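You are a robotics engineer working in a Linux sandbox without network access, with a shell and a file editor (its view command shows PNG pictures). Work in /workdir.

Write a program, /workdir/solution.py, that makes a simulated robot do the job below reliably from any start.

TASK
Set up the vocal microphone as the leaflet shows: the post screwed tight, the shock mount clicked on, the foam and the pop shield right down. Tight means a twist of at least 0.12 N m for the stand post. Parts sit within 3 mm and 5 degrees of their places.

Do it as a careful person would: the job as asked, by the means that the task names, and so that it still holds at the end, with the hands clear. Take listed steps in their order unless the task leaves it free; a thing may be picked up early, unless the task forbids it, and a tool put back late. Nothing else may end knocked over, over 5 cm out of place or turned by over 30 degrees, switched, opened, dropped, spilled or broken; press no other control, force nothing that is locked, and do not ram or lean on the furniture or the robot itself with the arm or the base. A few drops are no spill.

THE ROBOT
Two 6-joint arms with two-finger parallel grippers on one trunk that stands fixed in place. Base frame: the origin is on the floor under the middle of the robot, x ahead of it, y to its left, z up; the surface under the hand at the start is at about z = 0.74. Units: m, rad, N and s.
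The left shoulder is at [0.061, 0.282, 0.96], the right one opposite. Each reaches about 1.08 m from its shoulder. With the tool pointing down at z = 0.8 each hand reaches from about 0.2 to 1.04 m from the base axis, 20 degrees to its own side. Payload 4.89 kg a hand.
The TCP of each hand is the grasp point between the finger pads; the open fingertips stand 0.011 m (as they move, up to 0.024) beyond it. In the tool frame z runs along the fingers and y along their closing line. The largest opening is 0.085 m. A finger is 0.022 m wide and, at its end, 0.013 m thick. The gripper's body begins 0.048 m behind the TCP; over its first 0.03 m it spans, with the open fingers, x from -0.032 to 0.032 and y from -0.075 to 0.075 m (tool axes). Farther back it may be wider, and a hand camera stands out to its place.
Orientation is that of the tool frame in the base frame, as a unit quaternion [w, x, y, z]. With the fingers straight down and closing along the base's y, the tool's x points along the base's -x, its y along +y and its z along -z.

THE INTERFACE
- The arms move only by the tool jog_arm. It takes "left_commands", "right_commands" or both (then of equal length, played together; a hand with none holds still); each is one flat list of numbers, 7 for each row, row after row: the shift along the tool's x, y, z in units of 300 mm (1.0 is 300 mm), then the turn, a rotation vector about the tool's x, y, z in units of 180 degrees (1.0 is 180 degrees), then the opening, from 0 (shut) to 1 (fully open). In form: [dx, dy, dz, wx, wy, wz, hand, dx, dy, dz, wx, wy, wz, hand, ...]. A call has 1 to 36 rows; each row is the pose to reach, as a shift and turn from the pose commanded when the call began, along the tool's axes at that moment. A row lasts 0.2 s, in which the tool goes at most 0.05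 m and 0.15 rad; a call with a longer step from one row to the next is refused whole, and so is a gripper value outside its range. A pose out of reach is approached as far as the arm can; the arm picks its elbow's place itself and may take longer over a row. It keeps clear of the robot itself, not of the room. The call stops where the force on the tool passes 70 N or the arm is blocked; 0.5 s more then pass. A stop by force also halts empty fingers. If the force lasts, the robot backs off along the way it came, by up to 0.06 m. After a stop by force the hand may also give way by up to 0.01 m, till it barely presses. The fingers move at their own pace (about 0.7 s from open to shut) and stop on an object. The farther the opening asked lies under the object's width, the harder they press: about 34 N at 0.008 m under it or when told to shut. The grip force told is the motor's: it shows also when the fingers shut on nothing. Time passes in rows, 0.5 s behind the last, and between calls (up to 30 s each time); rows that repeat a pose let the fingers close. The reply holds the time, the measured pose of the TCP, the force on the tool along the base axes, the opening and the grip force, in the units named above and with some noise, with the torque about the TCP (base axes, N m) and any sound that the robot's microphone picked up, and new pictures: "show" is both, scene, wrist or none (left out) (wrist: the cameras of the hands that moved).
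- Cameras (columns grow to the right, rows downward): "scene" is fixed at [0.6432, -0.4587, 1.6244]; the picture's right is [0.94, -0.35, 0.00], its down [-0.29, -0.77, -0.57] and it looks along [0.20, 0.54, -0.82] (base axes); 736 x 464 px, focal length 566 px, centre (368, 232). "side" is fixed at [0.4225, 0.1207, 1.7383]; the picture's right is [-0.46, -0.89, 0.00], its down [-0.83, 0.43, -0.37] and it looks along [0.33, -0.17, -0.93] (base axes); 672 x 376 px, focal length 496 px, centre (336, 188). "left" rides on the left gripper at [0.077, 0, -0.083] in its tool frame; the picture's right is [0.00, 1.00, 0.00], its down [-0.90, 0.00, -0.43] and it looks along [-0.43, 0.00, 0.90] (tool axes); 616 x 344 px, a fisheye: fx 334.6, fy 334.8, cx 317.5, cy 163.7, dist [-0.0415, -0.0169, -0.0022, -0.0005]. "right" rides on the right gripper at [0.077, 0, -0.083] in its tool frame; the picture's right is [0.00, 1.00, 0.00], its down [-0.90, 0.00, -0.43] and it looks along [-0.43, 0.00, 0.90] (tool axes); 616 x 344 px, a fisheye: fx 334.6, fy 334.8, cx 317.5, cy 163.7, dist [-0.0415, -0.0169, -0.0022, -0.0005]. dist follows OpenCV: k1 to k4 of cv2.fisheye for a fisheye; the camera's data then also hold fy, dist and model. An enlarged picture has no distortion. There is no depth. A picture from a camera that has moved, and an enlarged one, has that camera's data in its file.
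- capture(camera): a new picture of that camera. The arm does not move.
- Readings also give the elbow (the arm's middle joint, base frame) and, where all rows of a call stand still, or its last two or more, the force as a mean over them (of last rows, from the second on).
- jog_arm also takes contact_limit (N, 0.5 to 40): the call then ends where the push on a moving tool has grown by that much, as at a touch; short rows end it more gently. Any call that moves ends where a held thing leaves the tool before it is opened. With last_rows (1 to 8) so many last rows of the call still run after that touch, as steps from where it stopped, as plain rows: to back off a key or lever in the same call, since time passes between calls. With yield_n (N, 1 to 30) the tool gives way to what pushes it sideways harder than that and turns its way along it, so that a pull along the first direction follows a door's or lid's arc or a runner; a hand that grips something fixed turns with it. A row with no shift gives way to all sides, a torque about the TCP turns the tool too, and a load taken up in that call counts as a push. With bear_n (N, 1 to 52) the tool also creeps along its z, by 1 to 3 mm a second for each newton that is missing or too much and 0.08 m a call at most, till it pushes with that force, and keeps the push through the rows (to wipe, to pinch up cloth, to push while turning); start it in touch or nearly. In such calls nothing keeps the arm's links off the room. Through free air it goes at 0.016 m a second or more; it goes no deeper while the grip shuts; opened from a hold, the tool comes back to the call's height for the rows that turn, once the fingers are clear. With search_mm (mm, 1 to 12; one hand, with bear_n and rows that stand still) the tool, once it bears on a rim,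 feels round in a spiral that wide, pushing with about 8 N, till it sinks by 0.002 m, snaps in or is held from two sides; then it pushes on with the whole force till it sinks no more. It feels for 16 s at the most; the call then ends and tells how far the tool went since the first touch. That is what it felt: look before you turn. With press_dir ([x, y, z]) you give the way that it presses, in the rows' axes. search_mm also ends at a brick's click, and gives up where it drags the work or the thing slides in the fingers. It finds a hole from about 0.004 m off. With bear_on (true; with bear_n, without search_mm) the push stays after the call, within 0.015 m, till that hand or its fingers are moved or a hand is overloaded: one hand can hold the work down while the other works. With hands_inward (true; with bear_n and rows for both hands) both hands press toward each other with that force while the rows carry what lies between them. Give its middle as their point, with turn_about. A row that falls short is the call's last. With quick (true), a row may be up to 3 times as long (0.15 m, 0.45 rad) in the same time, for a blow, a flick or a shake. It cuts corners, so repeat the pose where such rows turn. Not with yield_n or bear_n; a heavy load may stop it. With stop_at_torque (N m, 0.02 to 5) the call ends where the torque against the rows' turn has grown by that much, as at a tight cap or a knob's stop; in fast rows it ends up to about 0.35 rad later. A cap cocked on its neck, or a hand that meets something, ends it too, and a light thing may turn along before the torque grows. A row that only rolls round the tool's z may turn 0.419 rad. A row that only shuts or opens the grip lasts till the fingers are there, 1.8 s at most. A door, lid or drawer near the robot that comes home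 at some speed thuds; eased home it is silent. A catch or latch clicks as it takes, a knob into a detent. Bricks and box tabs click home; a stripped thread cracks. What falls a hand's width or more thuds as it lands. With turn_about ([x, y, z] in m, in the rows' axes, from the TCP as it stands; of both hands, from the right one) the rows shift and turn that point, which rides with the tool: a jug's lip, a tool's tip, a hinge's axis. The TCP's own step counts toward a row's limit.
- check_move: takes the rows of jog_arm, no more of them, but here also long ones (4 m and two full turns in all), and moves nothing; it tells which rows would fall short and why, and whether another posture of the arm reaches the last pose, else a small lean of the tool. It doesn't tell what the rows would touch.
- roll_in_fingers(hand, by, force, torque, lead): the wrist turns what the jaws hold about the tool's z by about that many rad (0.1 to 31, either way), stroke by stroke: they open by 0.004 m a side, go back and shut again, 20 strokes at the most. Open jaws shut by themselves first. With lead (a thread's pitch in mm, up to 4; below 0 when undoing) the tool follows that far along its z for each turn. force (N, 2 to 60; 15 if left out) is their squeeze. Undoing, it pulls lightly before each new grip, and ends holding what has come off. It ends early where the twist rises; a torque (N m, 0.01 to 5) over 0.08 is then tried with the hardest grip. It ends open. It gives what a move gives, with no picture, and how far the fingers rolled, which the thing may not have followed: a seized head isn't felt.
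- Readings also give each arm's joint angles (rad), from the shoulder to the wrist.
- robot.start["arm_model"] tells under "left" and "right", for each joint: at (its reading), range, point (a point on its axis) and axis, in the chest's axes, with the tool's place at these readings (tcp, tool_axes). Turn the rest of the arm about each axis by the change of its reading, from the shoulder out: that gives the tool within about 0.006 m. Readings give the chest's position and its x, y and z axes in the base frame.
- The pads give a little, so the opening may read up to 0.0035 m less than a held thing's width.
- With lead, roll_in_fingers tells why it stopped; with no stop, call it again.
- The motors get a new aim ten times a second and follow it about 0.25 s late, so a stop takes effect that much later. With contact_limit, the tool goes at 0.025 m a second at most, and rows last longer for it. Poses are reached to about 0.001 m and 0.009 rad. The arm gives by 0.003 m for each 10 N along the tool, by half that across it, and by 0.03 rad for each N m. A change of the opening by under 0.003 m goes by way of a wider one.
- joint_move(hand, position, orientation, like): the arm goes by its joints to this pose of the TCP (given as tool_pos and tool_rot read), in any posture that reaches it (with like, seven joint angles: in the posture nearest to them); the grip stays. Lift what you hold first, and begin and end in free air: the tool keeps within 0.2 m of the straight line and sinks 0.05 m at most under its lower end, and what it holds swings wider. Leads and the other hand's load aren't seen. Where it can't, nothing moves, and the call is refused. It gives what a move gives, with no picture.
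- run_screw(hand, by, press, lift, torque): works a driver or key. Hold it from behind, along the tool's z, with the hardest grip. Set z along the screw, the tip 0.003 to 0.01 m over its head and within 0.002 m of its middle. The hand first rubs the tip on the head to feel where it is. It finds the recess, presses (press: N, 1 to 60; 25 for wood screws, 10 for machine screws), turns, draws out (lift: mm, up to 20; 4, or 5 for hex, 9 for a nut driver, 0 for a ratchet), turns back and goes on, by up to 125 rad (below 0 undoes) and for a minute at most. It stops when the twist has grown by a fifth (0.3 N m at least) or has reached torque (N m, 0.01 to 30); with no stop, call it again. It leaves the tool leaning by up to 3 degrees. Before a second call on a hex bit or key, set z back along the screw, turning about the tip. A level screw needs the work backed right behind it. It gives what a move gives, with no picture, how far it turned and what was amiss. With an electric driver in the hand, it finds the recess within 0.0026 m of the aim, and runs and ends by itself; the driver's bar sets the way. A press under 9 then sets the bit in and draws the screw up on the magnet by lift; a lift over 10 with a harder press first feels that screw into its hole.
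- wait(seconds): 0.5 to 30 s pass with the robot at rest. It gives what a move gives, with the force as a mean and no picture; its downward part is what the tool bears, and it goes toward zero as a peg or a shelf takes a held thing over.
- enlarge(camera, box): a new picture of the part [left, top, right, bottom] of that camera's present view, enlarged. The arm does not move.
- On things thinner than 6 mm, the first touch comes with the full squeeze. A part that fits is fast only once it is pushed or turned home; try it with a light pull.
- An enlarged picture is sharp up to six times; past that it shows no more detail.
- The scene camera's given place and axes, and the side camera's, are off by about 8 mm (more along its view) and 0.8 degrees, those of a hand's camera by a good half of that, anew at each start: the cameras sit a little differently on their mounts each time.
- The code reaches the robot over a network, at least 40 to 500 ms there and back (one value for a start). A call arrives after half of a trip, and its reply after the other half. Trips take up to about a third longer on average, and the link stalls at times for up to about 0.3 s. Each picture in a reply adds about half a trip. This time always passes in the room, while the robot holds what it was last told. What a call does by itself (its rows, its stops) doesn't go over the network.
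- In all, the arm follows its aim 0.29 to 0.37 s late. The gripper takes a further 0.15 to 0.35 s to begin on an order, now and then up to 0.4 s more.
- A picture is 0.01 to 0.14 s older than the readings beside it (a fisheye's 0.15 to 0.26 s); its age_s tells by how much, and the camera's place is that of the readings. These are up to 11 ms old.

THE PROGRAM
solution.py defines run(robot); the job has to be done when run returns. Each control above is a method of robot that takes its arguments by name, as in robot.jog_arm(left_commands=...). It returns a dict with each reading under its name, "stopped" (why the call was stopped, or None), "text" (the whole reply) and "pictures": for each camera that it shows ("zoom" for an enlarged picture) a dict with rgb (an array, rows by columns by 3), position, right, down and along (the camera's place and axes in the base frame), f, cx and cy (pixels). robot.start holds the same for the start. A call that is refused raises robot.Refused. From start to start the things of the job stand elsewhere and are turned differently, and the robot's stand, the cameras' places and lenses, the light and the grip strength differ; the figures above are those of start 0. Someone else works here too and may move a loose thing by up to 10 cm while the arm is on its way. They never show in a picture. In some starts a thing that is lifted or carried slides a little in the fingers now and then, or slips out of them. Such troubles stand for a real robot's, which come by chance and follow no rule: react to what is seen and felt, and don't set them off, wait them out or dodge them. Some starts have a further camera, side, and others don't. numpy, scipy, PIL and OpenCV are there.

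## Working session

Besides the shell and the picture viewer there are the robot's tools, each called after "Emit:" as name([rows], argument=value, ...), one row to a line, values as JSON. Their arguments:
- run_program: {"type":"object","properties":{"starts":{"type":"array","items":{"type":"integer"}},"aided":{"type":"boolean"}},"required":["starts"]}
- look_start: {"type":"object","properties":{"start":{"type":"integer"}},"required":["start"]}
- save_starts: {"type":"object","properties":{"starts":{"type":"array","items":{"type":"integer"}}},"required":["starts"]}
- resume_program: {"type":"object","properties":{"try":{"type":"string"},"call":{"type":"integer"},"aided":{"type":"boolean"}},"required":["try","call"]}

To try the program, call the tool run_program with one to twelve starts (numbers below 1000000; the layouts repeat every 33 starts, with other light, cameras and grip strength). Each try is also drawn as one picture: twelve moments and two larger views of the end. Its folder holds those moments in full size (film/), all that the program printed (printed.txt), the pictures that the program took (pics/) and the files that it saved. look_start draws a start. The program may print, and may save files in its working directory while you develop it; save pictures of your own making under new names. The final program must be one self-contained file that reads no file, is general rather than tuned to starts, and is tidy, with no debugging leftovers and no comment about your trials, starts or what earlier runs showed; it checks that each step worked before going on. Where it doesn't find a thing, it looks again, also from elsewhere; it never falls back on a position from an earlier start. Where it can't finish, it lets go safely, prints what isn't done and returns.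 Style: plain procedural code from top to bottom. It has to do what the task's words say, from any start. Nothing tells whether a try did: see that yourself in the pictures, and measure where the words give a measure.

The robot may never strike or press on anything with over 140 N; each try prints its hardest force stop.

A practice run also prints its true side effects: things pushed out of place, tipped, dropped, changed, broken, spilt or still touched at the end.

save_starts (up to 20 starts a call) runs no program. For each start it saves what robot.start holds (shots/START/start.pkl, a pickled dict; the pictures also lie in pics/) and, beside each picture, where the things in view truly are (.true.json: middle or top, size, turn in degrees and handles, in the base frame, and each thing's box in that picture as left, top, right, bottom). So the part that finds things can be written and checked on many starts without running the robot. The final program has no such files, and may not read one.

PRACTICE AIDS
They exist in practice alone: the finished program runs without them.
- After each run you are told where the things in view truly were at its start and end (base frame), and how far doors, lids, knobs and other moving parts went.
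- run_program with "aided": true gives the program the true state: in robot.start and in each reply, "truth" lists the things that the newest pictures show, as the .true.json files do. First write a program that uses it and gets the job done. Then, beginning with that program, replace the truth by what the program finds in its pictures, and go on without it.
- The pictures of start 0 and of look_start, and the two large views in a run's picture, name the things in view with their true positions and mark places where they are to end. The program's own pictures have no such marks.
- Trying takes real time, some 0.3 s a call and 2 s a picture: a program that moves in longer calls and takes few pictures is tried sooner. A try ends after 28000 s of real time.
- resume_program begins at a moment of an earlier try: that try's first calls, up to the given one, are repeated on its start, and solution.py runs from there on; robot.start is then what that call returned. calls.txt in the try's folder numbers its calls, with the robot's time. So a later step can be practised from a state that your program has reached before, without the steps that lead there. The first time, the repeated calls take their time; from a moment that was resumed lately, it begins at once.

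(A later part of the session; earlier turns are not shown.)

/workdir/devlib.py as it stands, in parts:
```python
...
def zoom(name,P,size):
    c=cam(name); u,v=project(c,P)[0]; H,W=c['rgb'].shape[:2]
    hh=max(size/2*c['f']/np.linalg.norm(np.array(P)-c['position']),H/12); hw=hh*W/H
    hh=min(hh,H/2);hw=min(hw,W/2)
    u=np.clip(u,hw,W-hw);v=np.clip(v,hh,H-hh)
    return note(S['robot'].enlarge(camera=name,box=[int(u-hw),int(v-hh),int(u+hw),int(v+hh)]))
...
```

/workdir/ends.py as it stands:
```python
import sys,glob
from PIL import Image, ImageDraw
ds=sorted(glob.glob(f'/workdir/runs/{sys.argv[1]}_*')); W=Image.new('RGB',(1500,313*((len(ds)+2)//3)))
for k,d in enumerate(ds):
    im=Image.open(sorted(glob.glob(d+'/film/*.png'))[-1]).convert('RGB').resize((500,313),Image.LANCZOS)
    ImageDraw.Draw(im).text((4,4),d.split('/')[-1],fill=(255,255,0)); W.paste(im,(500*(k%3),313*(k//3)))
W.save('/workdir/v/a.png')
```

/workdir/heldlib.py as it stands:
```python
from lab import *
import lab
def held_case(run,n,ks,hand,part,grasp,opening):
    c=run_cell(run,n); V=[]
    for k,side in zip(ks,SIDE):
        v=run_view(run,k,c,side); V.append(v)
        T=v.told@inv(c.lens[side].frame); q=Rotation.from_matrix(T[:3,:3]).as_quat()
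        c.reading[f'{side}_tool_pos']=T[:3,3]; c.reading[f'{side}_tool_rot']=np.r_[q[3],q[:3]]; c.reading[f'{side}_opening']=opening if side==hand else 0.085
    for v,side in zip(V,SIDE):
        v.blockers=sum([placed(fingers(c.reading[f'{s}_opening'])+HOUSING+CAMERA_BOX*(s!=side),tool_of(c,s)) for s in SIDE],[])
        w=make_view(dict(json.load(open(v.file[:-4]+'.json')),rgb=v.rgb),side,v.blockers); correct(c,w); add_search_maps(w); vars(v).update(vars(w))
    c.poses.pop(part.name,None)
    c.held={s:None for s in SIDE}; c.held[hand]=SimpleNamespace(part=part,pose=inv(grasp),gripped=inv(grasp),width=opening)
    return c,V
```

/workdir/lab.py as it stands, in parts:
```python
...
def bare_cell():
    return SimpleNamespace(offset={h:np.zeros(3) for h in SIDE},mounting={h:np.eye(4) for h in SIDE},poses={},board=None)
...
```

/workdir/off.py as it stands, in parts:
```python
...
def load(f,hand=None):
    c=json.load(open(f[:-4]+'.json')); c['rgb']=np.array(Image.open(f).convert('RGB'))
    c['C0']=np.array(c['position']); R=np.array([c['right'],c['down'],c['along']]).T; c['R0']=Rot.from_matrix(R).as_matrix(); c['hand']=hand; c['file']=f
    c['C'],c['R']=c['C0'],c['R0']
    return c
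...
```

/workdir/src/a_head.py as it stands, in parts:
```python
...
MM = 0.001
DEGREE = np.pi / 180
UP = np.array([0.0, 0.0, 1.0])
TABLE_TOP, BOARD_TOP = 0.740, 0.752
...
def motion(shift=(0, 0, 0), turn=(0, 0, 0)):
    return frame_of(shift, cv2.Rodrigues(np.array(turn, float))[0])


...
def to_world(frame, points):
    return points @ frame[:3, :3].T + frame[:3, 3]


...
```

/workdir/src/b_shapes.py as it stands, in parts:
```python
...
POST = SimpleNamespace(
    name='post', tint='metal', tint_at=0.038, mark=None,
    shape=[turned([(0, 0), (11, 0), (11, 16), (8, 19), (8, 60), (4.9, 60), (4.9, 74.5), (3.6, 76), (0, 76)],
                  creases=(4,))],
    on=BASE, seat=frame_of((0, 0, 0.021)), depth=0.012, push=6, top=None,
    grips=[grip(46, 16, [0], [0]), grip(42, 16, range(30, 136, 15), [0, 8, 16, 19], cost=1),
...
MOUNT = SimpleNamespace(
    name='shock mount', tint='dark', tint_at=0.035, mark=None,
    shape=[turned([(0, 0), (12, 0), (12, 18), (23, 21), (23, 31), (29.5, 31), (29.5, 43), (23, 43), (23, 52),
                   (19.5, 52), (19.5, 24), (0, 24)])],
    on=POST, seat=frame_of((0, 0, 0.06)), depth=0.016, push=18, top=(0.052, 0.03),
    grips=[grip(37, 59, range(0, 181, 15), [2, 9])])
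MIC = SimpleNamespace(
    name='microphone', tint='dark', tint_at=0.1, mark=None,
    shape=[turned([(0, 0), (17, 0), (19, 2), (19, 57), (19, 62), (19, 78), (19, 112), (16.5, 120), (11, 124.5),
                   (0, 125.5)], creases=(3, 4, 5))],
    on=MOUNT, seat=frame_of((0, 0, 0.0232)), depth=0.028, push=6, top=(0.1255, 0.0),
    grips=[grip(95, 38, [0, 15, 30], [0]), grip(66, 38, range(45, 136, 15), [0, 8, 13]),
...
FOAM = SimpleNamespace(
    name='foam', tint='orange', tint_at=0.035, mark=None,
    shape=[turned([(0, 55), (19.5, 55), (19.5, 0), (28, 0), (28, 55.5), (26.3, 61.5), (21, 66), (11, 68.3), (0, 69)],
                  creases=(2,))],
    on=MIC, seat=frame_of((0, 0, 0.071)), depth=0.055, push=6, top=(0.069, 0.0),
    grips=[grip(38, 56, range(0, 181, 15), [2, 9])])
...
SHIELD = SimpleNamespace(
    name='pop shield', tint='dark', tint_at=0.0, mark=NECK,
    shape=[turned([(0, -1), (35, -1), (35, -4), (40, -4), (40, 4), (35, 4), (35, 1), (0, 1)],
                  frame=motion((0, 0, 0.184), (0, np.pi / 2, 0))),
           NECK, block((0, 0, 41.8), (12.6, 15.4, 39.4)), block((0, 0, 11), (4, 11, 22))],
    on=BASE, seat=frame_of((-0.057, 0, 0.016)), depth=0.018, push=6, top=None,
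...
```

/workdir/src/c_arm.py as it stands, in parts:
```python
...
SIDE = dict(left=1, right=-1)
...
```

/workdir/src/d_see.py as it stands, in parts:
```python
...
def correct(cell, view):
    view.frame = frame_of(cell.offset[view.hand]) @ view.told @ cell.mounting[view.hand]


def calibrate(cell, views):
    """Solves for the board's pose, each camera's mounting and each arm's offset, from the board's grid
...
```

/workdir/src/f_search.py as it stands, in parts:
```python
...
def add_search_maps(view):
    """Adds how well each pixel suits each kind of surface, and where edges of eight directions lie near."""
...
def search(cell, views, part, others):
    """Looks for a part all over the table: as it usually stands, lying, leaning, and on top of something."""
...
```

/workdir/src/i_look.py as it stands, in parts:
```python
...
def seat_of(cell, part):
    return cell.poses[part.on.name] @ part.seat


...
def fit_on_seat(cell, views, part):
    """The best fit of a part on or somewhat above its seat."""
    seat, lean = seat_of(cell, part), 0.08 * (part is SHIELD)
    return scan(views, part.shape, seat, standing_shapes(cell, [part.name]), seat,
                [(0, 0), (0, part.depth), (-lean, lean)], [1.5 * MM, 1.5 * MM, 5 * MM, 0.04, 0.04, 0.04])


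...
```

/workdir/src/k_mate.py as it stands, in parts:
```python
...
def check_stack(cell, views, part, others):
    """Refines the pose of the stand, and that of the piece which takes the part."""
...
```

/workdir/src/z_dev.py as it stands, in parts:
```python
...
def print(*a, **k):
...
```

Emit:
run_program(starts=[746055,21543,223372,293829,764708,872708])

```text
start 746055: the program ran to its end; ended at 544 s after 224 calls; force stops 0; side effects: none; picture: runs/067_start746055/film.png
truly, at the start (base frame, m): round stand base middle [0.722, -0.054, 0.769], turned 58.0 degrees; vocal microphone middle [0.971, -0.243, 0.802], turned 148.0 degrees; foam windscreen middle [0.791, 0.106, 0.786], turned -51.0 degrees; pop shield middle [0.899, 0.102, 0.864], turned -87.0 degrees; stand post middle [0.751, -0.272, 0.778], turned 166.0 degrees; shock mount middle [0.866, -0.205, 0.778], turned -163.0 degrees; synthesiser tuning knob middle [0.825, -0.387, 0.803], turned to -0.0 degrees (shut -135.0, open 135.0); desk synthesiser middle [0.773, -0.495, 0.769], turned -90.0 degrees; synthesiser speed knob middle [0.825, -0.459, 0.803], turned to -0.0 degrees (shut -135.0, open 135.0); synthesiser brightness knob middle [0.825, -0.531, 0.803], turned to -0.0 degrees (shut -135.0, open 135.0)
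truly, at the end (base frame, m): round stand base middle [0.722, -0.053, 0.769], turned 58.0 degrees; vocal microphone middle [0.722, -0.053, 0.92], turned 160.0 degrees; foam windscreen middle [0.722, -0.052, 0.962], turned -59.0 degrees; pop shield middle [0.693, -0.1, 0.88], turned -122.0 degrees; stand post middle [0.722, -0.053, 0.811], turned 141.0 degrees; shock mount middle [0.722, -0.053, 0.859], turned -139.0 degrees
truly, parts that move: synthesiser tuning knob turns from -135 (shut) to 135 (open) degrees: -0 at the start, -0 to -0 on the way, -0 at the end; synthesiser speed knob turns from -135 (shut) to 135 (open) degrees: -0 at the start, -0 to -0 on the way, -0 at the end; synthesiser brightness knob turns from -135 (shut) to 135 (open) degrees: -0 at the start, -0 to -0 on the way, -0 at the end
The post is on.
The shock mount is on.
The microphone is on.
The foam is on.
The pop shield is on.

start 21543: the program ran to its end; ended at 578 s after 221 calls; force stops 0; side effects: none; picture: runs/067_start21543/film.png
truly, at the start (base frame, m): round stand base middle [0.637, 0.063, 0.769], turned -121.0 degrees; vocal microphone middle [0.913, -0.066, 0.814], turned 135.0 degrees; foam windscreen middle [0.68, -0.128, 0.786], turned 120.0 degrees; pop shield middle [0.8, 0.152, 0.864], turned -90.0 degrees; stand post middle [0.61, -0.167, 0.79], turned -14.0 degrees; shock mount middle [0.735, -0.219, 0.766], turned 16.0 degrees; synthesiser speed knob middle [0.725, -0.409, 0.803], turned to -0.0 degrees (shut -135.0, open 135.0); synthesiser brightness knob middle [0.725, -0.481, 0.803], turned to -0.0 degrees (shut -135.0, open 135.0); synthesiser tuning knob middle [0.725, -0.337, 0.803], turned to -0.0 degrees (shut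 -135.0, open 135.0); desk synthesiser middle [0.673, -0.445, 0.769], turned -90.0 degrees; synthesiser loudness knob middle [0.725, -0.553, 0.803], turned to -0.0 degrees (shut -135.0, open 135.0); microphone work board middle [0.74, 0.005, 0.757], turned -90.0 degrees; yellow patch plug middle [0.826, -0.427, 0.746], turned -90.0 degrees; yellow patch plug middle [0.826, -0.393, 0.746], turned -90.0 degrees; orange patch plug middle [0.826, -0.463, 0.746], turned -90.0 degrees; purple patch plug middle [0.826, -0.357, 0.746], turned -90.0 degrees
truly, at the end (base frame, m): round stand base middle [0.638, 0.063, 0.769], turned -121.0 degrees; vocal microphone middle [0.638, 0.063, 0.92], turned 149.0 degrees; foam windscreen middle [0.638, 0.062, 0.962], turned 104.0 degrees; pop shield middle [0.667, 0.112, 0.88], turned -120.0 degrees; stand post middle [0.638, 0.063, 0.811], turned 38.0 degrees; shock mount middle [0.638, 0.063, 0.859], turned -45.0 degrees
truly, parts that move: synthesiser speed knob turns from -135 (shut) to 135 (open) degrees: -0 at the start, -0 to -0 on the way, -0 at the end; synthesiser brightness knob turns from -135 (shut) to 135 (open) degrees: -0 at the start, -0 to -0 on the way, -0 at the end; synthesiser tuning knob turns from -135 (shut) to 135 (open) degrees: -0 at the start, -0 to -0 on the way, -0 at the end; synthesiser loudness knob turns from -135 (shut) to 135 (open) degrees: -0 at the start, -0 to -0 on the way, -0 at the end
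The post is on.
The shock mount is on.
The microphone is on.
The foam is on.
The pop shield is on.

start 223372: the program ran to its end; ended at 569 s after 235 calls; force stops 0; side effects: none; picture: runs/067_start223372/film.png
truly, at the start (base frame, m): round stand base middle [0.696, 0.084, 0.769], turned 95.0 degrees; vocal microphone middle [0.885, -0.203, 0.802], turned 174.0 degrees; foam windscreen middle [0.918, 0.128, 0.786], turned -9.0 degrees; pop shield middle [0.852, 0.182, 0.864], turned -85.0 degrees; stand post middle [0.698, -0.225, 0.778], turned 139.0 degrees; shock mount middle [0.83, -0.137, 0.778], turned 168.0 degrees; synthesiser tuning knob middle [0.775, -0.337, 0.803], turned to -0.0 degrees (shut -135.0, open 135.0); synthesiser speed knob middle [0.775, -0.409, 0.803], turned to -0.0 degrees (shut -135.0, open 135.0); microphone work board middle [0.804, 0.031, 0.757], turned -85.0 degrees
truly, at the end (base frame, m): round stand base middle [0.696, 0.084, 0.769], turned 95.0 degrees; vocal microphone middle [0.695, 0.084, 0.92], turned -152.0 degrees; foam windscreen middle [0.696, 0.085, 0.962], turned -37.0 degrees; pop shield middle [0.7, 0.026, 0.88], turned -85.0 degrees; stand post middle [0.696, 0.084, 0.811], turned 61.0 degrees; shock mount middle [0.696, 0.084, 0.859], turned -143.0 degrees
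truly, parts that move: synthesiser tuning knob turns from -135 (shut) to 135 (open) degrees: -0 at the start, -0 to -0 on the way, -0 at the end; synthesiser speed knob turns from -135 (shut) to 135 (open) degrees: -0 at the start, -0 to -0 on the way, -0 at the end; synthesiser brightness knob turns from -135 (shut) to 135 (open) degrees: -0 at the start, -0 to -0 on the way, -0 at the end
The post is on.
The shock mount is on.
The microphone is on.
The foam is on.
The pop shield is on.

start 293829: the program ran to its end; ended at 613 s after 214 calls; force stops 0; side effects: none; picture: runs/067_start293829/film.png
truly, at the start (base frame, m): round stand base middle [0.647, 0.173, 0.769], turned 173.0 degrees; vocal microphone middle [0.908, -0.03, 0.814], turned -80.0 degrees; foam windscreen middle [0.765, -0.121, 0.774], turned 85.0 degrees; pop shield middle [0.804, 0.274, 0.864], turned -88.0 degrees; stand post middle [0.673, 0.0, 0.79], turned 102.0 degrees; shock mount middle [0.768, -0.002, 0.778], turned 23.0 degrees; synthesiser tuning knob middle [0.725, -0.237, 0.803], turned to -0.0 degrees (shut -135.0, open 135.0); synthesiser speed knob middle [0.725, -0.309, 0.803], turned to -0.0 degrees (shut -135.0, open 135.0); desk synthesiser middle [0.673, -0.345, 0.769], turned -90.0 degrees; synthesiser brightness knob middle [0.725, -0.381, 0.803], turned to -0.0 degrees (shut -135.0, open 135.0); microphone work board middle [0.749, 0.125, 0.757], turned -88.0 degrees; blue patch plug middle [0.826, -0.153, 0.746], turned -90.0 degrees; blue patch plug middle [0.826, -0.187, 0.746], turned -90.0 degrees; purple patch plug middle [0.826, -0.223, 0.746], turned -90.0 degrees; purple patch plug middle [0.826, -0.257, 0.746], turned -90.0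 degrees; yellow patch plug middle [0.826, -0.293, 0.746], turned -90.0 degrees
truly, at the end (base frame, m): round stand base middle [0.645, 0.172, 0.769], turned 173.0 degrees; vocal microphone middle [0.645, 0.172, 0.92], turned -57.0 degrees; foam windscreen middle [0.644, 0.172, 0.962], turned -146.0 degrees; pop shield middle [0.704, 0.165, 0.88], turned 172.0 degrees; stand post middle [0.645, 0.172, 0.811], turned 86.0 degrees; shock mount middle [0.645, 0.172, 0.859], turned 106.0 degrees
truly, parts that move: synthesiser tuning knob turns from -135 (shut) to 135 (open) degrees: -0 at the start, -0 to -0 on the way, -0 at the end; synthesiser speed knob turns from -135 (shut) to 135 (open) degrees: -0 at the start, -0 to -0 on the way, -0 at the end; synthesiser brightness knob turns from -135 (shut) to 135 (open) degrees: -0 at the start, -0 to -0 on the way, -0 at the end; synthesiser loudness knob turns from -135 (shut) to 135 (open) degrees: -0 at the start, -0 to -0 on the way, -0 at the end
The post is on.
The shock mount is on.
The microphone is on.
The foam is on.
The pop shield is on.

start 764708: the program ran to its end; ended at 634 s after 217 calls; force stops 0; side effects: none; picture: runs/067_start764708/film.png
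truly, at the start (base frame, m): round stand base middle [0.607, 0.016, 0.769], turned 113.0 degrees; vocal microphone middle [0.812, -0.167, 0.814], turned 46.0 degrees; foam windscreen middle [0.886, 0.143, 0.786], turned 142.0 degrees; pop shield middle [0.794, 0.138, 0.864], turned -91.0 degrees; stand post middle [0.579, -0.121, 0.79], turned -133.0 degrees; shock mount middle [0.71, -0.21, 0.766], turned -118.0 degrees; synthesiser tuning knob middle [0.725, -0.337, 0.803], turned to -0.0 degrees (shut -135.0, open 135.0); synthesiser speed knob middle [0.725, -0.409, 0.803], turned to -0.0 degrees (shut -135.0, open 135.0); microphone work board middle [0.731, -0.007, 0.757], turned -91.0 degrees; desk synthesiser middle [0.673, -0.445, 0.769], turned -90.0 degrees; blue patch plug middle [0.826, -0.253, 0.746], turned -90.0 degrees; blue patch plug middle [0.826, -0.287, 0.746], turned -90.0 degrees; synthesiser brightness knob middle [0.725, -0.481, 0.803], turned to -0.0 degrees (shut -135.0, open 135.0); purple patch plug middle [0.826, -0.323, 0.746], turned -90.0 degrees; purple patch plug middle [0.826, -0.357, 0.746], turned -90.0 degrees; yellow patch plug middle [0.826, -0.393, 0.746], turned -90.0 degrees
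truly, at the end (base frame, m): round stand base middle [0.605, 0.016, 0.769], turned 113.0 degrees; vocal microphone middle [0.606, 0.016, 0.92], turned 54.0 degrees; foam windscreen middle [0.605, 0.017, 0.962], turned -134.0 degrees; pop shield middle [0.628, -0.038, 0.88], turned -67.0 degrees; stand post middle [0.605, 0.016, 0.811], turned -103.0 degrees; shock mount middle [0.605, 0.016, 0.859], turned -125.0 degrees
truly, parts that move: synthesiser tuning knob turns from -135 (shut) to 135 (open) degrees: -0 at the start, -0 to -0 on the way, -0 at the end; synthesiser speed knob turns from -135 (shut) to 135 (open) degrees: -0 at the start, -0 to -0 on the way, -0 at the end; synthesiser brightness knob turns from -135 (shut) to 135 (open) degrees: -0 at the start, -0 to -0 on the way, -0 at the end
The post is on.
The shock mount is on.
The microphone is on.
The foam is on.
The pop shield is on.

start 872708: the program ran to its end; ended at 722 s after 236 calls; force stops 0; side effects: none; picture: runs/067_start872708/film.png
truly, at the start (base frame, m): round stand base middle [0.638, 0.094, 0.769], turned 77.0 degrees; vocal microphone middle [0.91, -0.021, 0.814], turned 88.0 degrees; foam windscreen middle [0.817, 0.302, 0.774], turned -74.0 degrees; pop shield middle [0.798, 0.233, 0.864], turned -90.0 degrees; stand post middle [0.659, -0.069, 0.79], turned -79.0 degrees; shock mount middle [0.777, -0.026, 0.778], turned -109.0 degrees; synthesiser tuning knob middle [0.725, -0.237, 0.803], turned to -0.0 degrees (shut -135.0, open 135.0); synthesiser speed knob middle [0.725, -0.309, 0.803], turned to -0.0 degrees (shut -135.0, open 135.0); desk synthesiser middle [0.673, -0.345, 0.769], turned -90.0 degrees; microphone work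 board middle [0.739, 0.086, 0.757], turned -90.0 degrees; blue patch plug middle [0.826, -0.153, 0.746], turned -90.0 degrees; synthesiser brightness knob middle [0.725, -0.381, 0.803], turned to -0.0 degrees (shut -135.0, open 135.0); blue patch plug middle [0.826, -0.187, 0.746], turned -90.0 degrees; purple patch plug middle [0.826, -0.223, 0.746], turned -90.0 degrees; purple patch plug middle [0.826, -0.257, 0.746], turned -90.0 degrees
truly, at the end (base frame, m): round stand base middle [0.638, 0.096, 0.769], turned 77.0 degrees; vocal microphone middle [0.638, 0.096, 0.92], turned 109.0 degrees; foam windscreen middle [0.639, 0.097, 0.962], turned 3.0 degrees; pop shield middle [0.626, 0.042, 0.88], turned -103.0 degrees; stand post middle [0.638, 0.096, 0.811], turned -14.0 degrees; shock mount middle [0.638, 0.096, 0.859], turned -119.0 degrees
truly, parts that move: synthesiser tuning knob turns from -135 (shut) to 135 (open) degrees: -0 at the start, -0 to -0 on the way, -0 at the end; synthesiser speed knob turns from -135 (shut) to 135 (open) degrees: -0 at the start, -0 to -0 on the way, -0 at the end; synthesiser brightness knob turns from -135 (shut) to 135 (open) degrees: -0 at the start, -0 to -0 on the way, -0 at the end; synthesiser loudness knob turns from -135 (shut) to 135 (open) degrees: -0 at the start, -0 to -0 on the way, -0 at the end
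The post is on.
Trouble: the shock mount is no longer where it was
The shock mount is on.
The microphone is on.
The foam is on.
The pop shield is on.
```

```bash
cd /workdir && ls runs/067_start746055 && sed -n '60,100p' runs/067_start746055/calls.txt | cut -c1-200; python ends.py 066 && cp v/a.png v/e66.png && python ends.py 067 && python - <<'EOF'
from PIL import Image
a,b=Image.open('/workdir/v/e66.png'),Image.open('/workdir/v/a.png')
W=Image.new('RGB',(1500,a.height+b.height)); W.paste(a,(0,0)); W.paste(b,(0,a.height)); W.save('/workdir/v/a.png')
EOF
```

```text
calls.txt
film
film.png
pics
printed.txt
solution.py
60 158.8 s jog_arm
61 161.3 s jog_arm
62 162.6 s jog_arm
63 164.3 s jog_arm
64 171.4 s jog_arm
65 173.5 s jog_arm
66 176.8 s jog_arm
67 178.2 s jog_arm
68 179.6 s jog_arm
69 186.8 s jog_arm
70 188.3 s jog_arm
71 191.6 s jog_arm
72 192.9 s jog_arm
73 194.3 s jog_arm
74 201.5 s jog_arm
75 203.0 s jog_arm
76 206.3 s jog_arm
77 207.6 s jog_arm
78 209.5 s jog_arm
79 216.6 s jog_arm
80 218.1 s jog_arm
81 221.4 s jog_arm
82 222.7 s jog_arm
83 224.6 s jog_arm
84 231.9 s jog_arm
85 233.4 s jog_arm
86 236.7 s jog_arm
87 238.0 s jog_arm
88 239.5 s jog_arm
89 241.1 s jog_arm
90 242.0 s jog_arm
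91 242.9 s jog_arm
92 243.8 s jog_arm
93 244.7 s jog_arm
94 245.6 s jog_arm
95 246.5 s jog_arm
96 247.4 s jog_arm
97 248.3 s jog_arm
98 249.2 s jog_arm
99 250.1 s jog_arm
100 251.0 s jog_arm
```

View /workdir/v/a.png

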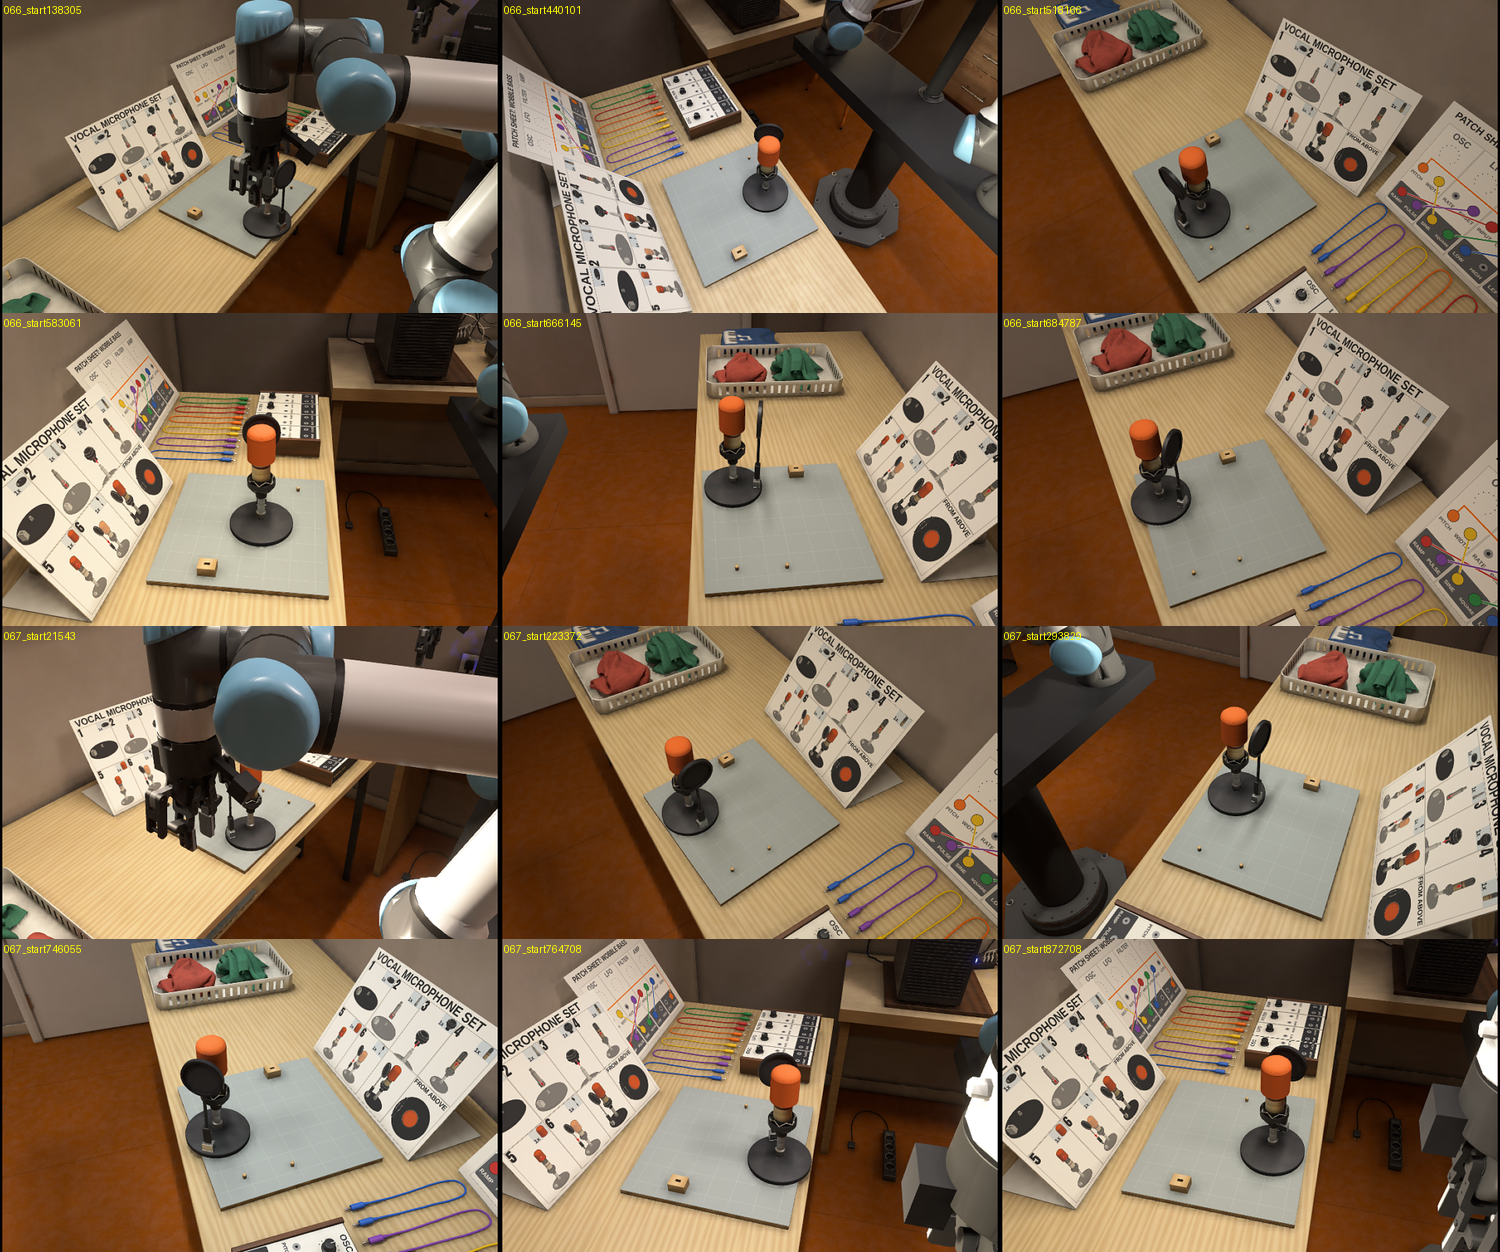

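Emit:
run_program(starts=[687307,871759,830038,221045,758788,889379])

```text
start 687307: the program ran to its end; ended at 740 s after 272 calls; force stops 0; side effects: none; picture: runs/068_start687307/film.png
truly, at the start (base frame, m): round stand base middle [0.714, 0.26, 0.769], turned 84.0 degrees; vocal microphone middle [0.949, -0.164, 0.762], turned 178.0 degrees; foam windscreen middle [0.86, 0.02, 0.786], turned 22.0 degrees; pop shield middle [0.85, 0.251, 0.864], turned -90.0 degrees; stand post middle [0.66, -0.112, 0.778], turned -96.0 degrees; shock mount middle [0.818, -0.07, 0.778], turned 82.0 degrees; synthesiser tuning knob middle [0.775, -0.237, 0.803], turned to -0.0 degrees (shut -135.0, open 135.0); synthesiser speed knob middle [0.775, -0.309, 0.803], turned to -0.0 degrees (shut -135.0, open 135.0); desk synthesiser middle [0.723, -0.345, 0.769], turned -90.0 degrees; synthesiser brightness knob middle [0.775, -0.381, 0.803], turned to -0.0 degrees (shut -135.0, open 135.0); red t-shirt middle [0.737, 0.771, 0.774]; synthesiser loudness knob middle [0.775, -0.453, 0.803], turned to -0.0 degrees (shut -135.0, open 135.0)
truly, at the end (base frame, m): round stand base middle [0.712, 0.259, 0.769], turned 84.0 degrees; vocal microphone middle [0.713, 0.259, 0.92], turned 13.0 degrees; foam windscreen middle [0.712, 0.26, 0.962], turned 43.0 degrees; pop shield middle [0.706, 0.204, 0.88], turned -96.0 degrees; stand post middle [0.712, 0.259, 0.811], turned -5.0 degrees; shock mount middle [0.712, 0.259, 0.859], turned 106.0 degrees
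truly, parts that move: synthesiser tuning knob turns from -135 (shut) to 135 (open) degrees: -0 at the start, -0 to -0 on the way, -0 at the end; synthesiser speed knob turns from -135 (shut) to 135 (open) degrees: -0 at the start, -0 to -0 on the way, -0 at the end; synthesiser brightness knob turns from -135 (shut) to 135 (open) degrees: -0 at the start, -0 to -0 on the way, -0 at the end; synthesiser loudness knob turns from -135 (shut) to 135 (open) degrees: -0 at the start, -0 to -0 on the way, -0 at the end
The post is on.
The shock mount is on.
The microphone is on.
Trouble: the foam is no longer where it was
The foam is on.
The pop shield is on.

start 871759: the program ran to its end; ended at 630 s after 258 calls; force stops 0; side effects: none; picture: runs/068_start871759/film.png
truly, at the start (base frame, m): round stand base middle [0.613, 0.159, 0.769], turned 14.0 degrees; vocal microphone middle [0.899, -0.203, 0.762], turned -1.0 degrees; foam windscreen middle [0.751, 0.061, 0.786], turned 32.0 degrees; pop shield middle [0.793, 0.212, 0.864], turned -87.0 degrees; stand post middle [0.669, -0.166, 0.778], turned 113.0 degrees; shock mount middle [0.735, -0.147, 0.763], turned -36.0 degrees; synthesiser tuning knob middle [0.725, -0.287, 0.803], turned to -0.0 degrees (shut -135.0, open 135.0); synthesiser speed knob middle [0.725, -0.359, 0.803], turned to -0.0 degrees (shut -135.0, open 135.0); synthesiser brightness knob middle [0.725, -0.431, 0.803], turned to -0.0 degrees (shut -135.0, open 135.0); desk synthesiser middle [0.673, -0.395, 0.769], turned -90.0 degrees; synthesiser loudness knob middle [0.725, -0.503, 0.803], turned to -0.0 degrees (shut -135.0, open 135.0); purple patch plug middle [0.826, -0.307, 0.746], turned -90.0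 degrees; purple patch plug middle [0.826, -0.273, 0.746], turned -90.0 degrees; yellow patch plug middle [0.826, -0.343, 0.746], turned -90.0 degrees; blue patch plug middle [0.826, -0.237, 0.746], turned -90.0 degrees; yellow patch plug middle [0.826, -0.377, 0.746], turned -90.0 degrees
truly, at the end (base frame, m): round stand base middle [0.614, 0.161, 0.769], turned 13.0 degrees; vocal microphone middle [0.614, 0.162, 0.92], turned 110.0 degrees; foam windscreen middle [0.614, 0.163, 0.962], turned 46.0 degrees; pop shield middle [0.557, 0.148, 0.88], turned -167.0 degrees; stand post middle [0.614, 0.161, 0.811], turned 105.0 degrees; shock mount middle [0.614, 0.161, 0.859], turned 99.0 degrees
truly, parts that move: synthesiser tuning knob turns from -135 (shut) to 135 (open) degrees: -0 at the start, -0 to -0 on the way, -0 at the end; synthesiser speed knob turns from -135 (shut) to 135 (open) degrees: -0 at the start, -0 to -0 on the way, -0 at the end; synthesiser brightness knob turns from -135 (shut) to 135 (open) degrees: -0 at the start, -0 to -0 on the way, -0 at the end; synthesiser loudness knob turns from -135 (shut) to 135 (open) degrees: -0 at the start, -0 to -0 on the way, -0 at the end
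The post is on.
The shock mount is on.
The microphone is on.
The foam is on.
The pop shield is on.

start 830038: the program ran to its end; ended at 653 s after 234 calls; force stops 0; side effects: none; picture: runs/068_start830038/film.png
truly, at the start (base frame, m): round stand base middle [0.667, 0.084, 0.769], turned 176.0 degrees; vocal microphone middle [0.967, -0.122, 0.795], turned 17.0 degrees; foam windscreen middle [0.839, -0.084, 0.786], turned -71.0 degrees; pop shield middle [0.797, 0.16, 0.864], turned -91.0 degrees; stand post middle [0.62, -0.222, 0.778], turned -60.0 degrees; shock mount middle [0.688, -0.127, 0.778], turned -55.0 degrees; synthesiser speed knob middle [0.725, -0.409, 0.803], turned to -0.0 degrees (shut -135.0, open 135.0); synthesiser tuning knob middle [0.725, -0.337, 0.803], turned to -0.0 degrees (shut -135.0, open 135.0); synthesiser brightness knob middle [0.725, -0.481, 0.803], turned to -0.0 degrees (shut -135.0, open 135.0); desk synthesiser middle [0.673, -0.445, 0.769], turned -90.0 degrees; synthesiser loudness knob middle [0.725, -0.553, 0.803], turned to -0.0 degrees (shut -135.0, open 135.0); purple patch plug middle [0.826, -0.357, 0.746], turned -90.0 degrees; yellow patch plug middle [0.826, -0.393, 0.746], turned -90.0 degrees; purple patch plug middle [0.826, -0.323, 0.746], turned -90.0 degrees; yellow patch plug middle [0.826, -0.427, 0.746], turned -90.0 degrees; blue patch plug middle [0.826, -0.287, 0.746], turned -90.0 degrees
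truly, at the end (base frame, m): round stand base middle [0.666, 0.083, 0.769], turned 176.0 degrees; vocal microphone middle [0.665, 0.083, 0.92], turned 26.0 degrees; foam windscreen middle [0.665, 0.082, 0.962], turned -60.0 degrees; pop shield middle [0.72, 0.079, 0.88], turned 176.0 degrees; stand post middle [0.666, 0.083, 0.811], turned 32.0 degrees; shock mount middle [0.666, 0.083, 0.859], turned 20.0 degrees
truly, parts that move: synthesiser speed knob turns from -135 (shut) to 135 (open) degrees: -0 at the start, -0 to -0 on the way, -0 at the end; synthesiser tuning knob turns from -135 (shut) to 135 (open) degrees: -0 at the start, -0 to -0 on the way, -0 at the end; synthesiser brightness knob turns from -135 (shut) to 135 (open) degrees: -0 at the start, -0 to -0 on the way, -0 at the end; synthesiser loudness knob turns from -135 (shut) to 135 (open) degrees: -0 at the start, -0 to -0 on the way, -0 at the end
The post is on.
The shock mount is on.
The microphone is on.
The foam is on.
The pop shield is on.

start 221045: the program ran to its end; ended at 675 s after 222 calls; force stops 0; side effects: none; picture: runs/068_start221045/film.png
truly, at the start (base frame, m): round stand base middle [0.817, -0.013, 0.769], turned -2.0 degrees; vocal microphone middle [0.965, -0.202, 0.797], turned -164.0 degrees; foam windscreen middle [0.778, 0.197, 0.774], turned 15.0 degrees; pop shield middle [0.79, 0.104, 0.864], turned -89.0 degrees; stand post middle [0.69, -0.244, 0.778], turned 30.0 degrees; shock mount middle [0.758, -0.25, 0.766], turned 139.0 degrees; synthesiser tuning knob middle [0.725, -0.387, 0.803], turned to -0.0 degrees (shut -135.0, open 135.0); synthesiser speed knob middle [0.725, -0.459, 0.803], turned to -0.0 degrees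 (shut -135.0, open 135.0); desk synthesiser middle [0.673, -0.495, 0.769], turned -90.0 degrees; synthesiser brightness knob middle [0.725, -0.531, 0.803], turned to -0.0 degrees (shut -135.0, open 135.0); blue patch plug middle [0.826, -0.337, 0.746], turned -90.0 degrees; blue patch plug middle [0.826, -0.303, 0.746], turned -90.0 degrees; purple patch plug middle [0.826, -0.373, 0.746], turned -90.0 degrees; purple patch plug middle [0.826, -0.407, 0.746], turned -90.0 degrees; yellow patch plug middle [0.826, -0.443, 0.746], turned -90.0 degrees; synthesiser loudness knob middle [0.725, -0.603, 0.803], turned to -0.0 degrees (shut -135.0, open 135.0)
truly, at the end (base frame, m): round stand base middle [0.818, -0.013, 0.769], turned -2.0 degrees; vocal microphone middle [0.818, -0.014, 0.92], turned -154.0 degrees; foam windscreen middle [0.819, -0.014, 0.962], turned 72.0 degrees; pop shield middle [0.763, -0.012, 0.88], turned 177.0 degrees; stand post middle [0.818, -0.013, 0.811], turned 36.0 degrees; shock mount middle [0.818, -0.013, 0.859], turned -87.0 degrees
truly, parts that move: synthesiser tuning knob turns from -135 (shut) to 135 (open) degrees: -0 at the start, -0 to -0 on the way, -0 at the end; synthesiser speed knob turns from -135 (shut) to 135 (open) degrees: -0 at the start, -0 to -0 on the way, -0 at the end; synthesiser brightness knob turns from -135 (shut) to 135 (open) degrees: -0 at the start, -0 to -0 on the way, -0 at the end; synthesiser loudness knob turns from -135 (shut) to 135 (open) degrees: -0 at the start, -0 to -0 on the way, -0 at the end
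The post is on.
The shock mount is on.
The microphone is on.
The foam is on.
The pop shield is on.

start 758788: the program ran to its end; ended at 542 s after 212 calls; force stops 0; side effects: none; picture: runs/068_start758788/film.png
truly, at the start (base frame, m): round stand base middle [0.625, 0.092, 0.769], turned -162.0 degrees; vocal microphone middle [0.815, -0.08, 0.814], turned -169.0 degrees; foam windscreen middle [0.788, 0.231, 0.774], turned -11.0 degrees; pop shield middle [0.8, 0.151, 0.864], turned -90.0 degrees; stand post middle [0.567, -0.062, 0.79], turned 35.0 degrees; shock mount middle [0.725, -0.168, 0.778], turned -83.0 degrees; synthesiser tuning knob middle [0.725, -0.337, 0.803], turned to -0.0 degrees (shut -135.0, open 135.0); red t-shirt middle [0.687, 0.671, 0.774]; synthesiser speed knob middle [0.725, -0.409, 0.803], turned to -0.0 degrees (shut -135.0, open 135.0); microphone work board middle [0.74, 0.005, 0.757], turned -90.0 degrees; shirt basket middle [0.79, 0.695, 0.77], turned -90.0 degrees; desk synthesiser middle [0.673, -0.445, 0.769], turned -90.0 degrees; blue patch plug middle [0.826, -0.253, 0.746], turned -90.0 degrees; blue patch plug middle [0.826, -0.287, 0.746], turned -90.0 degrees; green long-sleeved t-shirt middle [0.875, 0.711, 0.773]; purple patch plug middle [0.826, -0.323, 0.746], turned -90.0 degrees
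truly, at the end (base frame, m): round stand base middle [0.625, 0.093, 0.769], turned -163.0 degrees; vocal microphone middle [0.625, 0.093, 0.92], turned -151.0 degrees; foam windscreen middle [0.624, 0.092, 0.962], turned 66.0 degrees; pop shield middle [0.679, 0.11, 0.88], turned -162.0 degrees; stand post middle [0.625, 0.093, 0.811], turned 27.0 degrees; shock mount middle [0.625, 0.093, 0.859], turned -50.0 degrees
truly, parts that move: synthesiser tuning knob turns from -135 (shut) to 135 (open) degrees: -0 at the start, -0 to -0 on the way, -0 at the end; synthesiser speed knob turns from -135 (shut) to 135 (open) degrees: -0 at the start, -0 to -0 on the way, -0 at the end; synthesiser brightness knob turns from -135 (shut) to 135 (open) degrees: -0 at the start, -0 to -0 on the way, -0 at the end
The post is on.
The shock mount is on.
The microphone is on.
The foam is on.
The pop shield is on.

start 889379: the program ran to its end; ended at 565 s after 225 calls; force stops 0; side effects: none; picture: runs/068_start889379/film.png
truly, at the start (base frame, m): round stand base middle [0.659, 0.053, 0.769], turned 93.0 degrees; vocal microphone middle [0.891, 0.06, 0.814], turned -172.0 degrees; foam windscreen middle [0.918, -0.101, 0.78], turned -102.0 degrees; pop shield middle [0.85, 0.251, 0.864], turned -90.0 degrees; stand post middle [0.614, -0.098, 0.778], turned -23.0 degrees; shock mount middle [0.701, -0.09, 0.766], turned 143.0 degrees; synthesiser speed knob middle [0.775, -0.309, 0.803], turned to -0.0 degrees (shut -135.0, open 135.0); synthesiser tuning knob middle [0.775, -0.237, 0.803], turned to -0.0 degrees (shut -135.0, open 135.0); synthesiser brightness knob middle [0.775, -0.381, 0.803], turned to -0.0 degrees (shut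 -135.0, open 135.0); desk synthesiser middle [0.723, -0.345, 0.769], turned -90.0 degrees; synthesiser loudness knob middle [0.775, -0.453, 0.803], turned to -0.0 degrees (shut -135.0, open 135.0); yellow patch plug middle [0.876, -0.293, 0.746], turned -90.0 degrees; yellow patch plug middle [0.876, -0.327, 0.746], turned -90.0 degrees; purple patch plug middle [0.876, -0.257, 0.746], turned -90.0 degrees; orange patch plug middle [0.876, -0.363, 0.746], turned -90.0 degrees; purple patch plug middle [0.876, -0.223, 0.746], turned -90.0 degrees
truly, at the end (base frame, m): round stand base middle [0.659, 0.051, 0.769], turned 93.0 degrees; vocal microphone middle [0.659, 0.051, 0.92], turned 143.0 degrees; foam windscreen middle [0.66, 0.052, 0.962], turned -69.0 degrees; pop shield middle [0.662, -0.005, 0.88], turned -88.0 degrees; stand post middle [0.659, 0.051, 0.811], turned 73.0 degrees; shock mount middle [0.659, 0.051, 0.859], turned 176.0 degrees
truly, parts that move: synthesiser speed knob turns from -135 (shut) to 135 (open) degrees: -0 at the start, -0 to -0 on the way, -0 at the end; synthesiser tuning knob turns from -135 (shut) to 135 (open) degrees: -0 at the start, -0 to -0 on the way, -0 at the end; synthesiser brightness knob turns from -135 (shut) to 135 (open) degrees: -0 at the start, -0 to -0 on the way, -0 at the end; synthesiser loudness knob turns from -135 (shut) to 135 (open) degrees: -0 at the start, -0 to -0 on the way, -0 at the end
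The post is on.
The shock mount is on.
The microphone is on.
The foam is on.
The pop shield is on.
```

```bash
cd /workdir && sed -n 40,80p lab.py; ls runs/068_start830038/pics | tail -12; tail -32 runs/068_start830038/calls.txt | tr '\n' ';'; cat t_sh.py | head -40
```

```text
    return im
def run_cell(run,n):
    c=SimpleNamespace(**pickle.load(open(f'/workdir/runs/{run}/cell{n}.pkl','rb')))
    by={p.name:p for p in PARTS}; c.fitted=[by[p.name] for p in c.fitted]
    for h in c.held.values():
        if h: h.part=by[h.part.name]
    return c
def run_view(run,k,c,hand=None,opening=0.085):
    f=f'/workdir/runs/{run}/pics/{k:03d}_zoom.png'; p=json.load(open(f[:-4]+'.json'))
    v=load(f,hand or p.get('camera') or p.get('of'),opening); correct(c,v); return v
def first_survey(run,c):
    fs=sorted(glob.glob(f'/workdir/runs/{run}/pics/*zoom.png'))[:12]
    V=[load(f,'right' if i<6 else 'left') for i,f in enumerate(fs)]
    for v in V: correct(c,v)
    return V
245_zoom.json
245_zoom.png
254_zoom.json
254_zoom.png
255_zoom.json
255_zoom.png
260_zoom.json
260_zoom.png
268_zoom.json
268_zoom.png
269_zoom.json
269_zoom.png
203 566.1 s enlarge;204 566.8 s enlarge;205 576.2 s jog_arm;206 576.5 s enlarge;207 577.2 s enlarge;208 584.9 s jog_arm;209 588.7 s jog_arm;210 590.6 s jog_arm;211 592.3 s jog_arm;212 593.9 s jog_arm;213 596.2 s jog_arm;214 597.6 s jog_arm;215 599.7 s jog_arm;216 600.0 s enlarge;217 600.6 s enlarge;218 607.1 s jog_arm;219 608.9 s jog_arm;220 610.4 s jog_arm;221 610.7 s enlarge;222 615.6 s jog_arm;223 618.6 s jog_arm;224 624.7 s jog_arm;225 626.2 s jog_arm;226 628.1 s jog_arm;227 629.5 s jog_arm;228 636.5 s jog_arm;229 636.8 s enlarge;230 637.4 s enlarge;231 641.0 s jog_arm;232 643.3 s jog_arm;233 648.0 s jog_arm;234 652.9 s jog_arm;exec(open('lab.py').read())
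import os
TR={1001:((0.816,-0.014),(0.757,-0.012)),1012:((0.666,0.085),(0.724,0.08)),1020:((0.646,0.174),(0.703,0.167)),1009:((0.627,0.092),(0.679,0.108)),1013:((0.637,0.094),(0.624,0.037)),1010:((0.65,0.1),(0.597,0.115))}
for d in sorted(glob.glob('runs/0[34][0-9]_*')):
    run=d.split('/')[1]
    ns=[int(f[4:-4]) for f in os.listdir(d) if f.startswith('cell')]
    if not ns or int(run[:3])<39: continue
    c=run_cell(run,max(ns))
    if len(c.fitted)<5: continue
    p=on_seat(c,SHIELD); m=to_world(p,UP*0.112); s=int(run.split('start')[1])
    print(run,'origin',(p[:2,3]*1e3).round(1),'tilt',round(tilt_of(p)/DEGREE,1),'middle',(m[:2]*1e3).round(1),'true',round(57-1e3*norm(np.subtract(*TR[s])),1) if s in TR else '')
```

```bash
cd /workdir && cat > shm.py <<'EOF'
# re-measure the shield's end pose from the pictures of a final-build run
from heldlib import *
import re,os
from multiprocessing import Pool
def job(arg):
    run,base,yaw,sh=arg
    fs=sorted(glob.glob(f'/workdir/runs/{run}/pics/*zoom.png'))
    V=[load(f,'right' if i<6 else 'left') for i,f in enumerate(fs[:12])]
    c=bare_cell(); ok=calibrate(c,V)
    c.fixtures=[]; c.fitted=[POST,MOUNT,MIC,FOAM]; c.held={s:None for s in SIDE}
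    c.poses['base']=motion((*base,BOARD_TOP),UP*yaw*DEGREE)
    for p in c.fitted: c.poses[p.name]=seat_of(c,p)
    out=[]
    W=[]
    for f,side in zip(fs[-2:],SIDE):
        v=load(f,side); correct(c,v); add_search_maps(v); W.append(v)
    c.poses[SHIELD.name]=seat_of(c,SHIELD)
    check_stack(c,W,SHIELD,[])
    pose,share,n=fit_on_seat(c,W,SHIELD); p=inv(seat_of(c,SHIELD))@pose
    return f'{run} foot {(p[:3,3]/MM).round(2)} lean {np.degrees(p[:2,2]).round(2)} middle {(to_world(p,UP*0.112)[:2]/MM).round(2)} share {share:.2f} true inward {57-1e3*norm(np.subtract(base,sh)):.1f}'
A=[('068_start830038',(0.666,0.083),176,(0.72,0.079)),('068_start221045',(0.818,-0.013),-2,(0.763,-0.012)),('068_start687307',(0.712,0.259),84,(0.706,0.204)),
('068_start871759',(0.614,0.161),13,(0.557,0.148)),('068_start758788',(0.625,0.093),-163,(0.679,0.11)),('068_start889379',(0.659,0.051),93,(0.662,-0.005)),
('067_start746055',(0.722,-0.053),58,(0.693,-0.1)),('067_start21543',(0.638,0.063),-121,(0.667,0.112)),('067_start223372',(0.696,0.084),95,(0.7,0.026)),
('067_start293829',(0.645,0.172),173,(0.704,0.165)),('067_start764708',(0.605,0.016),113,(0.628,-0.038)),('067_start872708',(0.638,0.096),77,(0.626,0.042)),
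('066_start518166',(0.661,0.018),12,(0.605,0.007)),('066_start138305',(0.596,0.164),-14,(0.539,0.178)),('066_start684787',(0.625,0.136),136,(0.666,0.096)),
('066_start666145',(0.633,0.261),171,(0.691,0.252)),('066_start440101',(0.644,0.061),60,(0.615,0.01)),('066_start583061',(0.708,0.054),95,(0.713,-0.005))]
with Pool(2) as P:
    for r in P.map(job,A,1): print(r)
EOF
python shm.py | grep -o -E '0[0-9]{2}_start.*'
```

```text
068_start830038 foot [ 0.34  0.29 -0.39] lean [ 0.82 -0.13] middle [1.94 0.03] share 0.84 true inward 2.9
068_start221045 foot [-0.13  0.16 -0.12] lean [0.78 0.06] middle [1.4  0.29] share 0.90 true inward 2.0
068_start687307 foot [ 0.3   0.24 -0.07] lean [ 0.69 -0.06] middle [1.65 0.13] share 0.82 true inward 1.7
068_start871759 foot [-0.24 -0.32 -0.12] lean [-0.87  0.16] middle [-1.94 -0.01] share 0.84 true inward -1.5
068_start758788 foot [-1.86 -0.59  0.06] lean [0.62 0.12] middle [-0.65 -0.36] share 0.79 true inward 0.4
068_start889379 foot [-1.28  0.23 -0.21] lean [ 0.43 -0.06] middle [-0.45  0.12] share 0.87 true inward 0.9
067_start746055 foot [-0.29  0.07  0.23] lean [0.68 0.06] middle [1.03 0.2 ] share 0.91 true inward 1.8
067_start21543 foot [-0.53 -0.1  -0.33] lean [ 0.02 -0.01] middle [-0.5  -0.12] share 0.83 true inward 0.1
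067_start223372 foot [-0.4  -0.26  0.17] lean [-1.    0.28] middle [-2.36  0.29] share 0.84 true inward -1.1
067_start293829 foot [-0.06  0.45 -0.2 ] lean [-1.09 -0.07] middle [-2.19  0.3 ] share 0.84 true inward -2.4
067_start764708 foot [-0.21 -0.5   0.25] lean [-0.93  0.07] middle [-2.03 -0.36] share 0.81 true inward -1.7
067_start872708 foot [-0.68  0.05  0.44] lean [0.81 0.07] middle [0.91 0.19] share 0.85 true inward 1.7
066_start518166 foot [0.62 0.08 0.14] lean [-0.2  -0.12] middle [ 0.22 -0.16] share 0.85 true inward -0.1
066_start138305 foot [-0.78  0.21 -0.21] lean [-0.77 -0.01] middle [-2.29  0.2 ] share 0.90 true inward -1.7
066_start684787 foot [-0.46  0.07  0.29] lean [-0.   -0.03] middle [-0.47  0.02] share 0.89 true inward -0.3
066_start666145 foot [-0.22 -0.07  0.06] lean [-0.71 -0.05] middle [-1.62 -0.17] share 0.84 true inward -1.7
066_start440101 foot [-0.58 -0.25 -0.06] lean [-0.66 -0.04] middle [-1.87 -0.33] share 0.85 true inward -1.7
066_start583061 foot [-0.4  -0.07  0.15] lean [-1.03 -0.13] middle [-2.41 -0.32] share 0.90 true inward -2.2
```

```bash
cd /workdir && python - <<'EOF'
import glob,re,random
used={int(re.search(r'start(\d+)',d)[1]) for d in glob.glob('runs/*_start*')}
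random.seed(20261222)
out=[]
for l in (9,14,5,8,10,12,18,21,3,1,15,20,25,26,6,9,14,30):
    while True:
        s=random.randrange(1000,30300)*33+l
        if s not in used: break
    out.append(s)
print(out)
EOF
```

```text
[567081, 238142, 131411, 592589, 265495, 549264, 595272, 622929, 197442, 728179, 448485, 136310, 947026, 749588, 211206, 400926, 920615, 687816]
```

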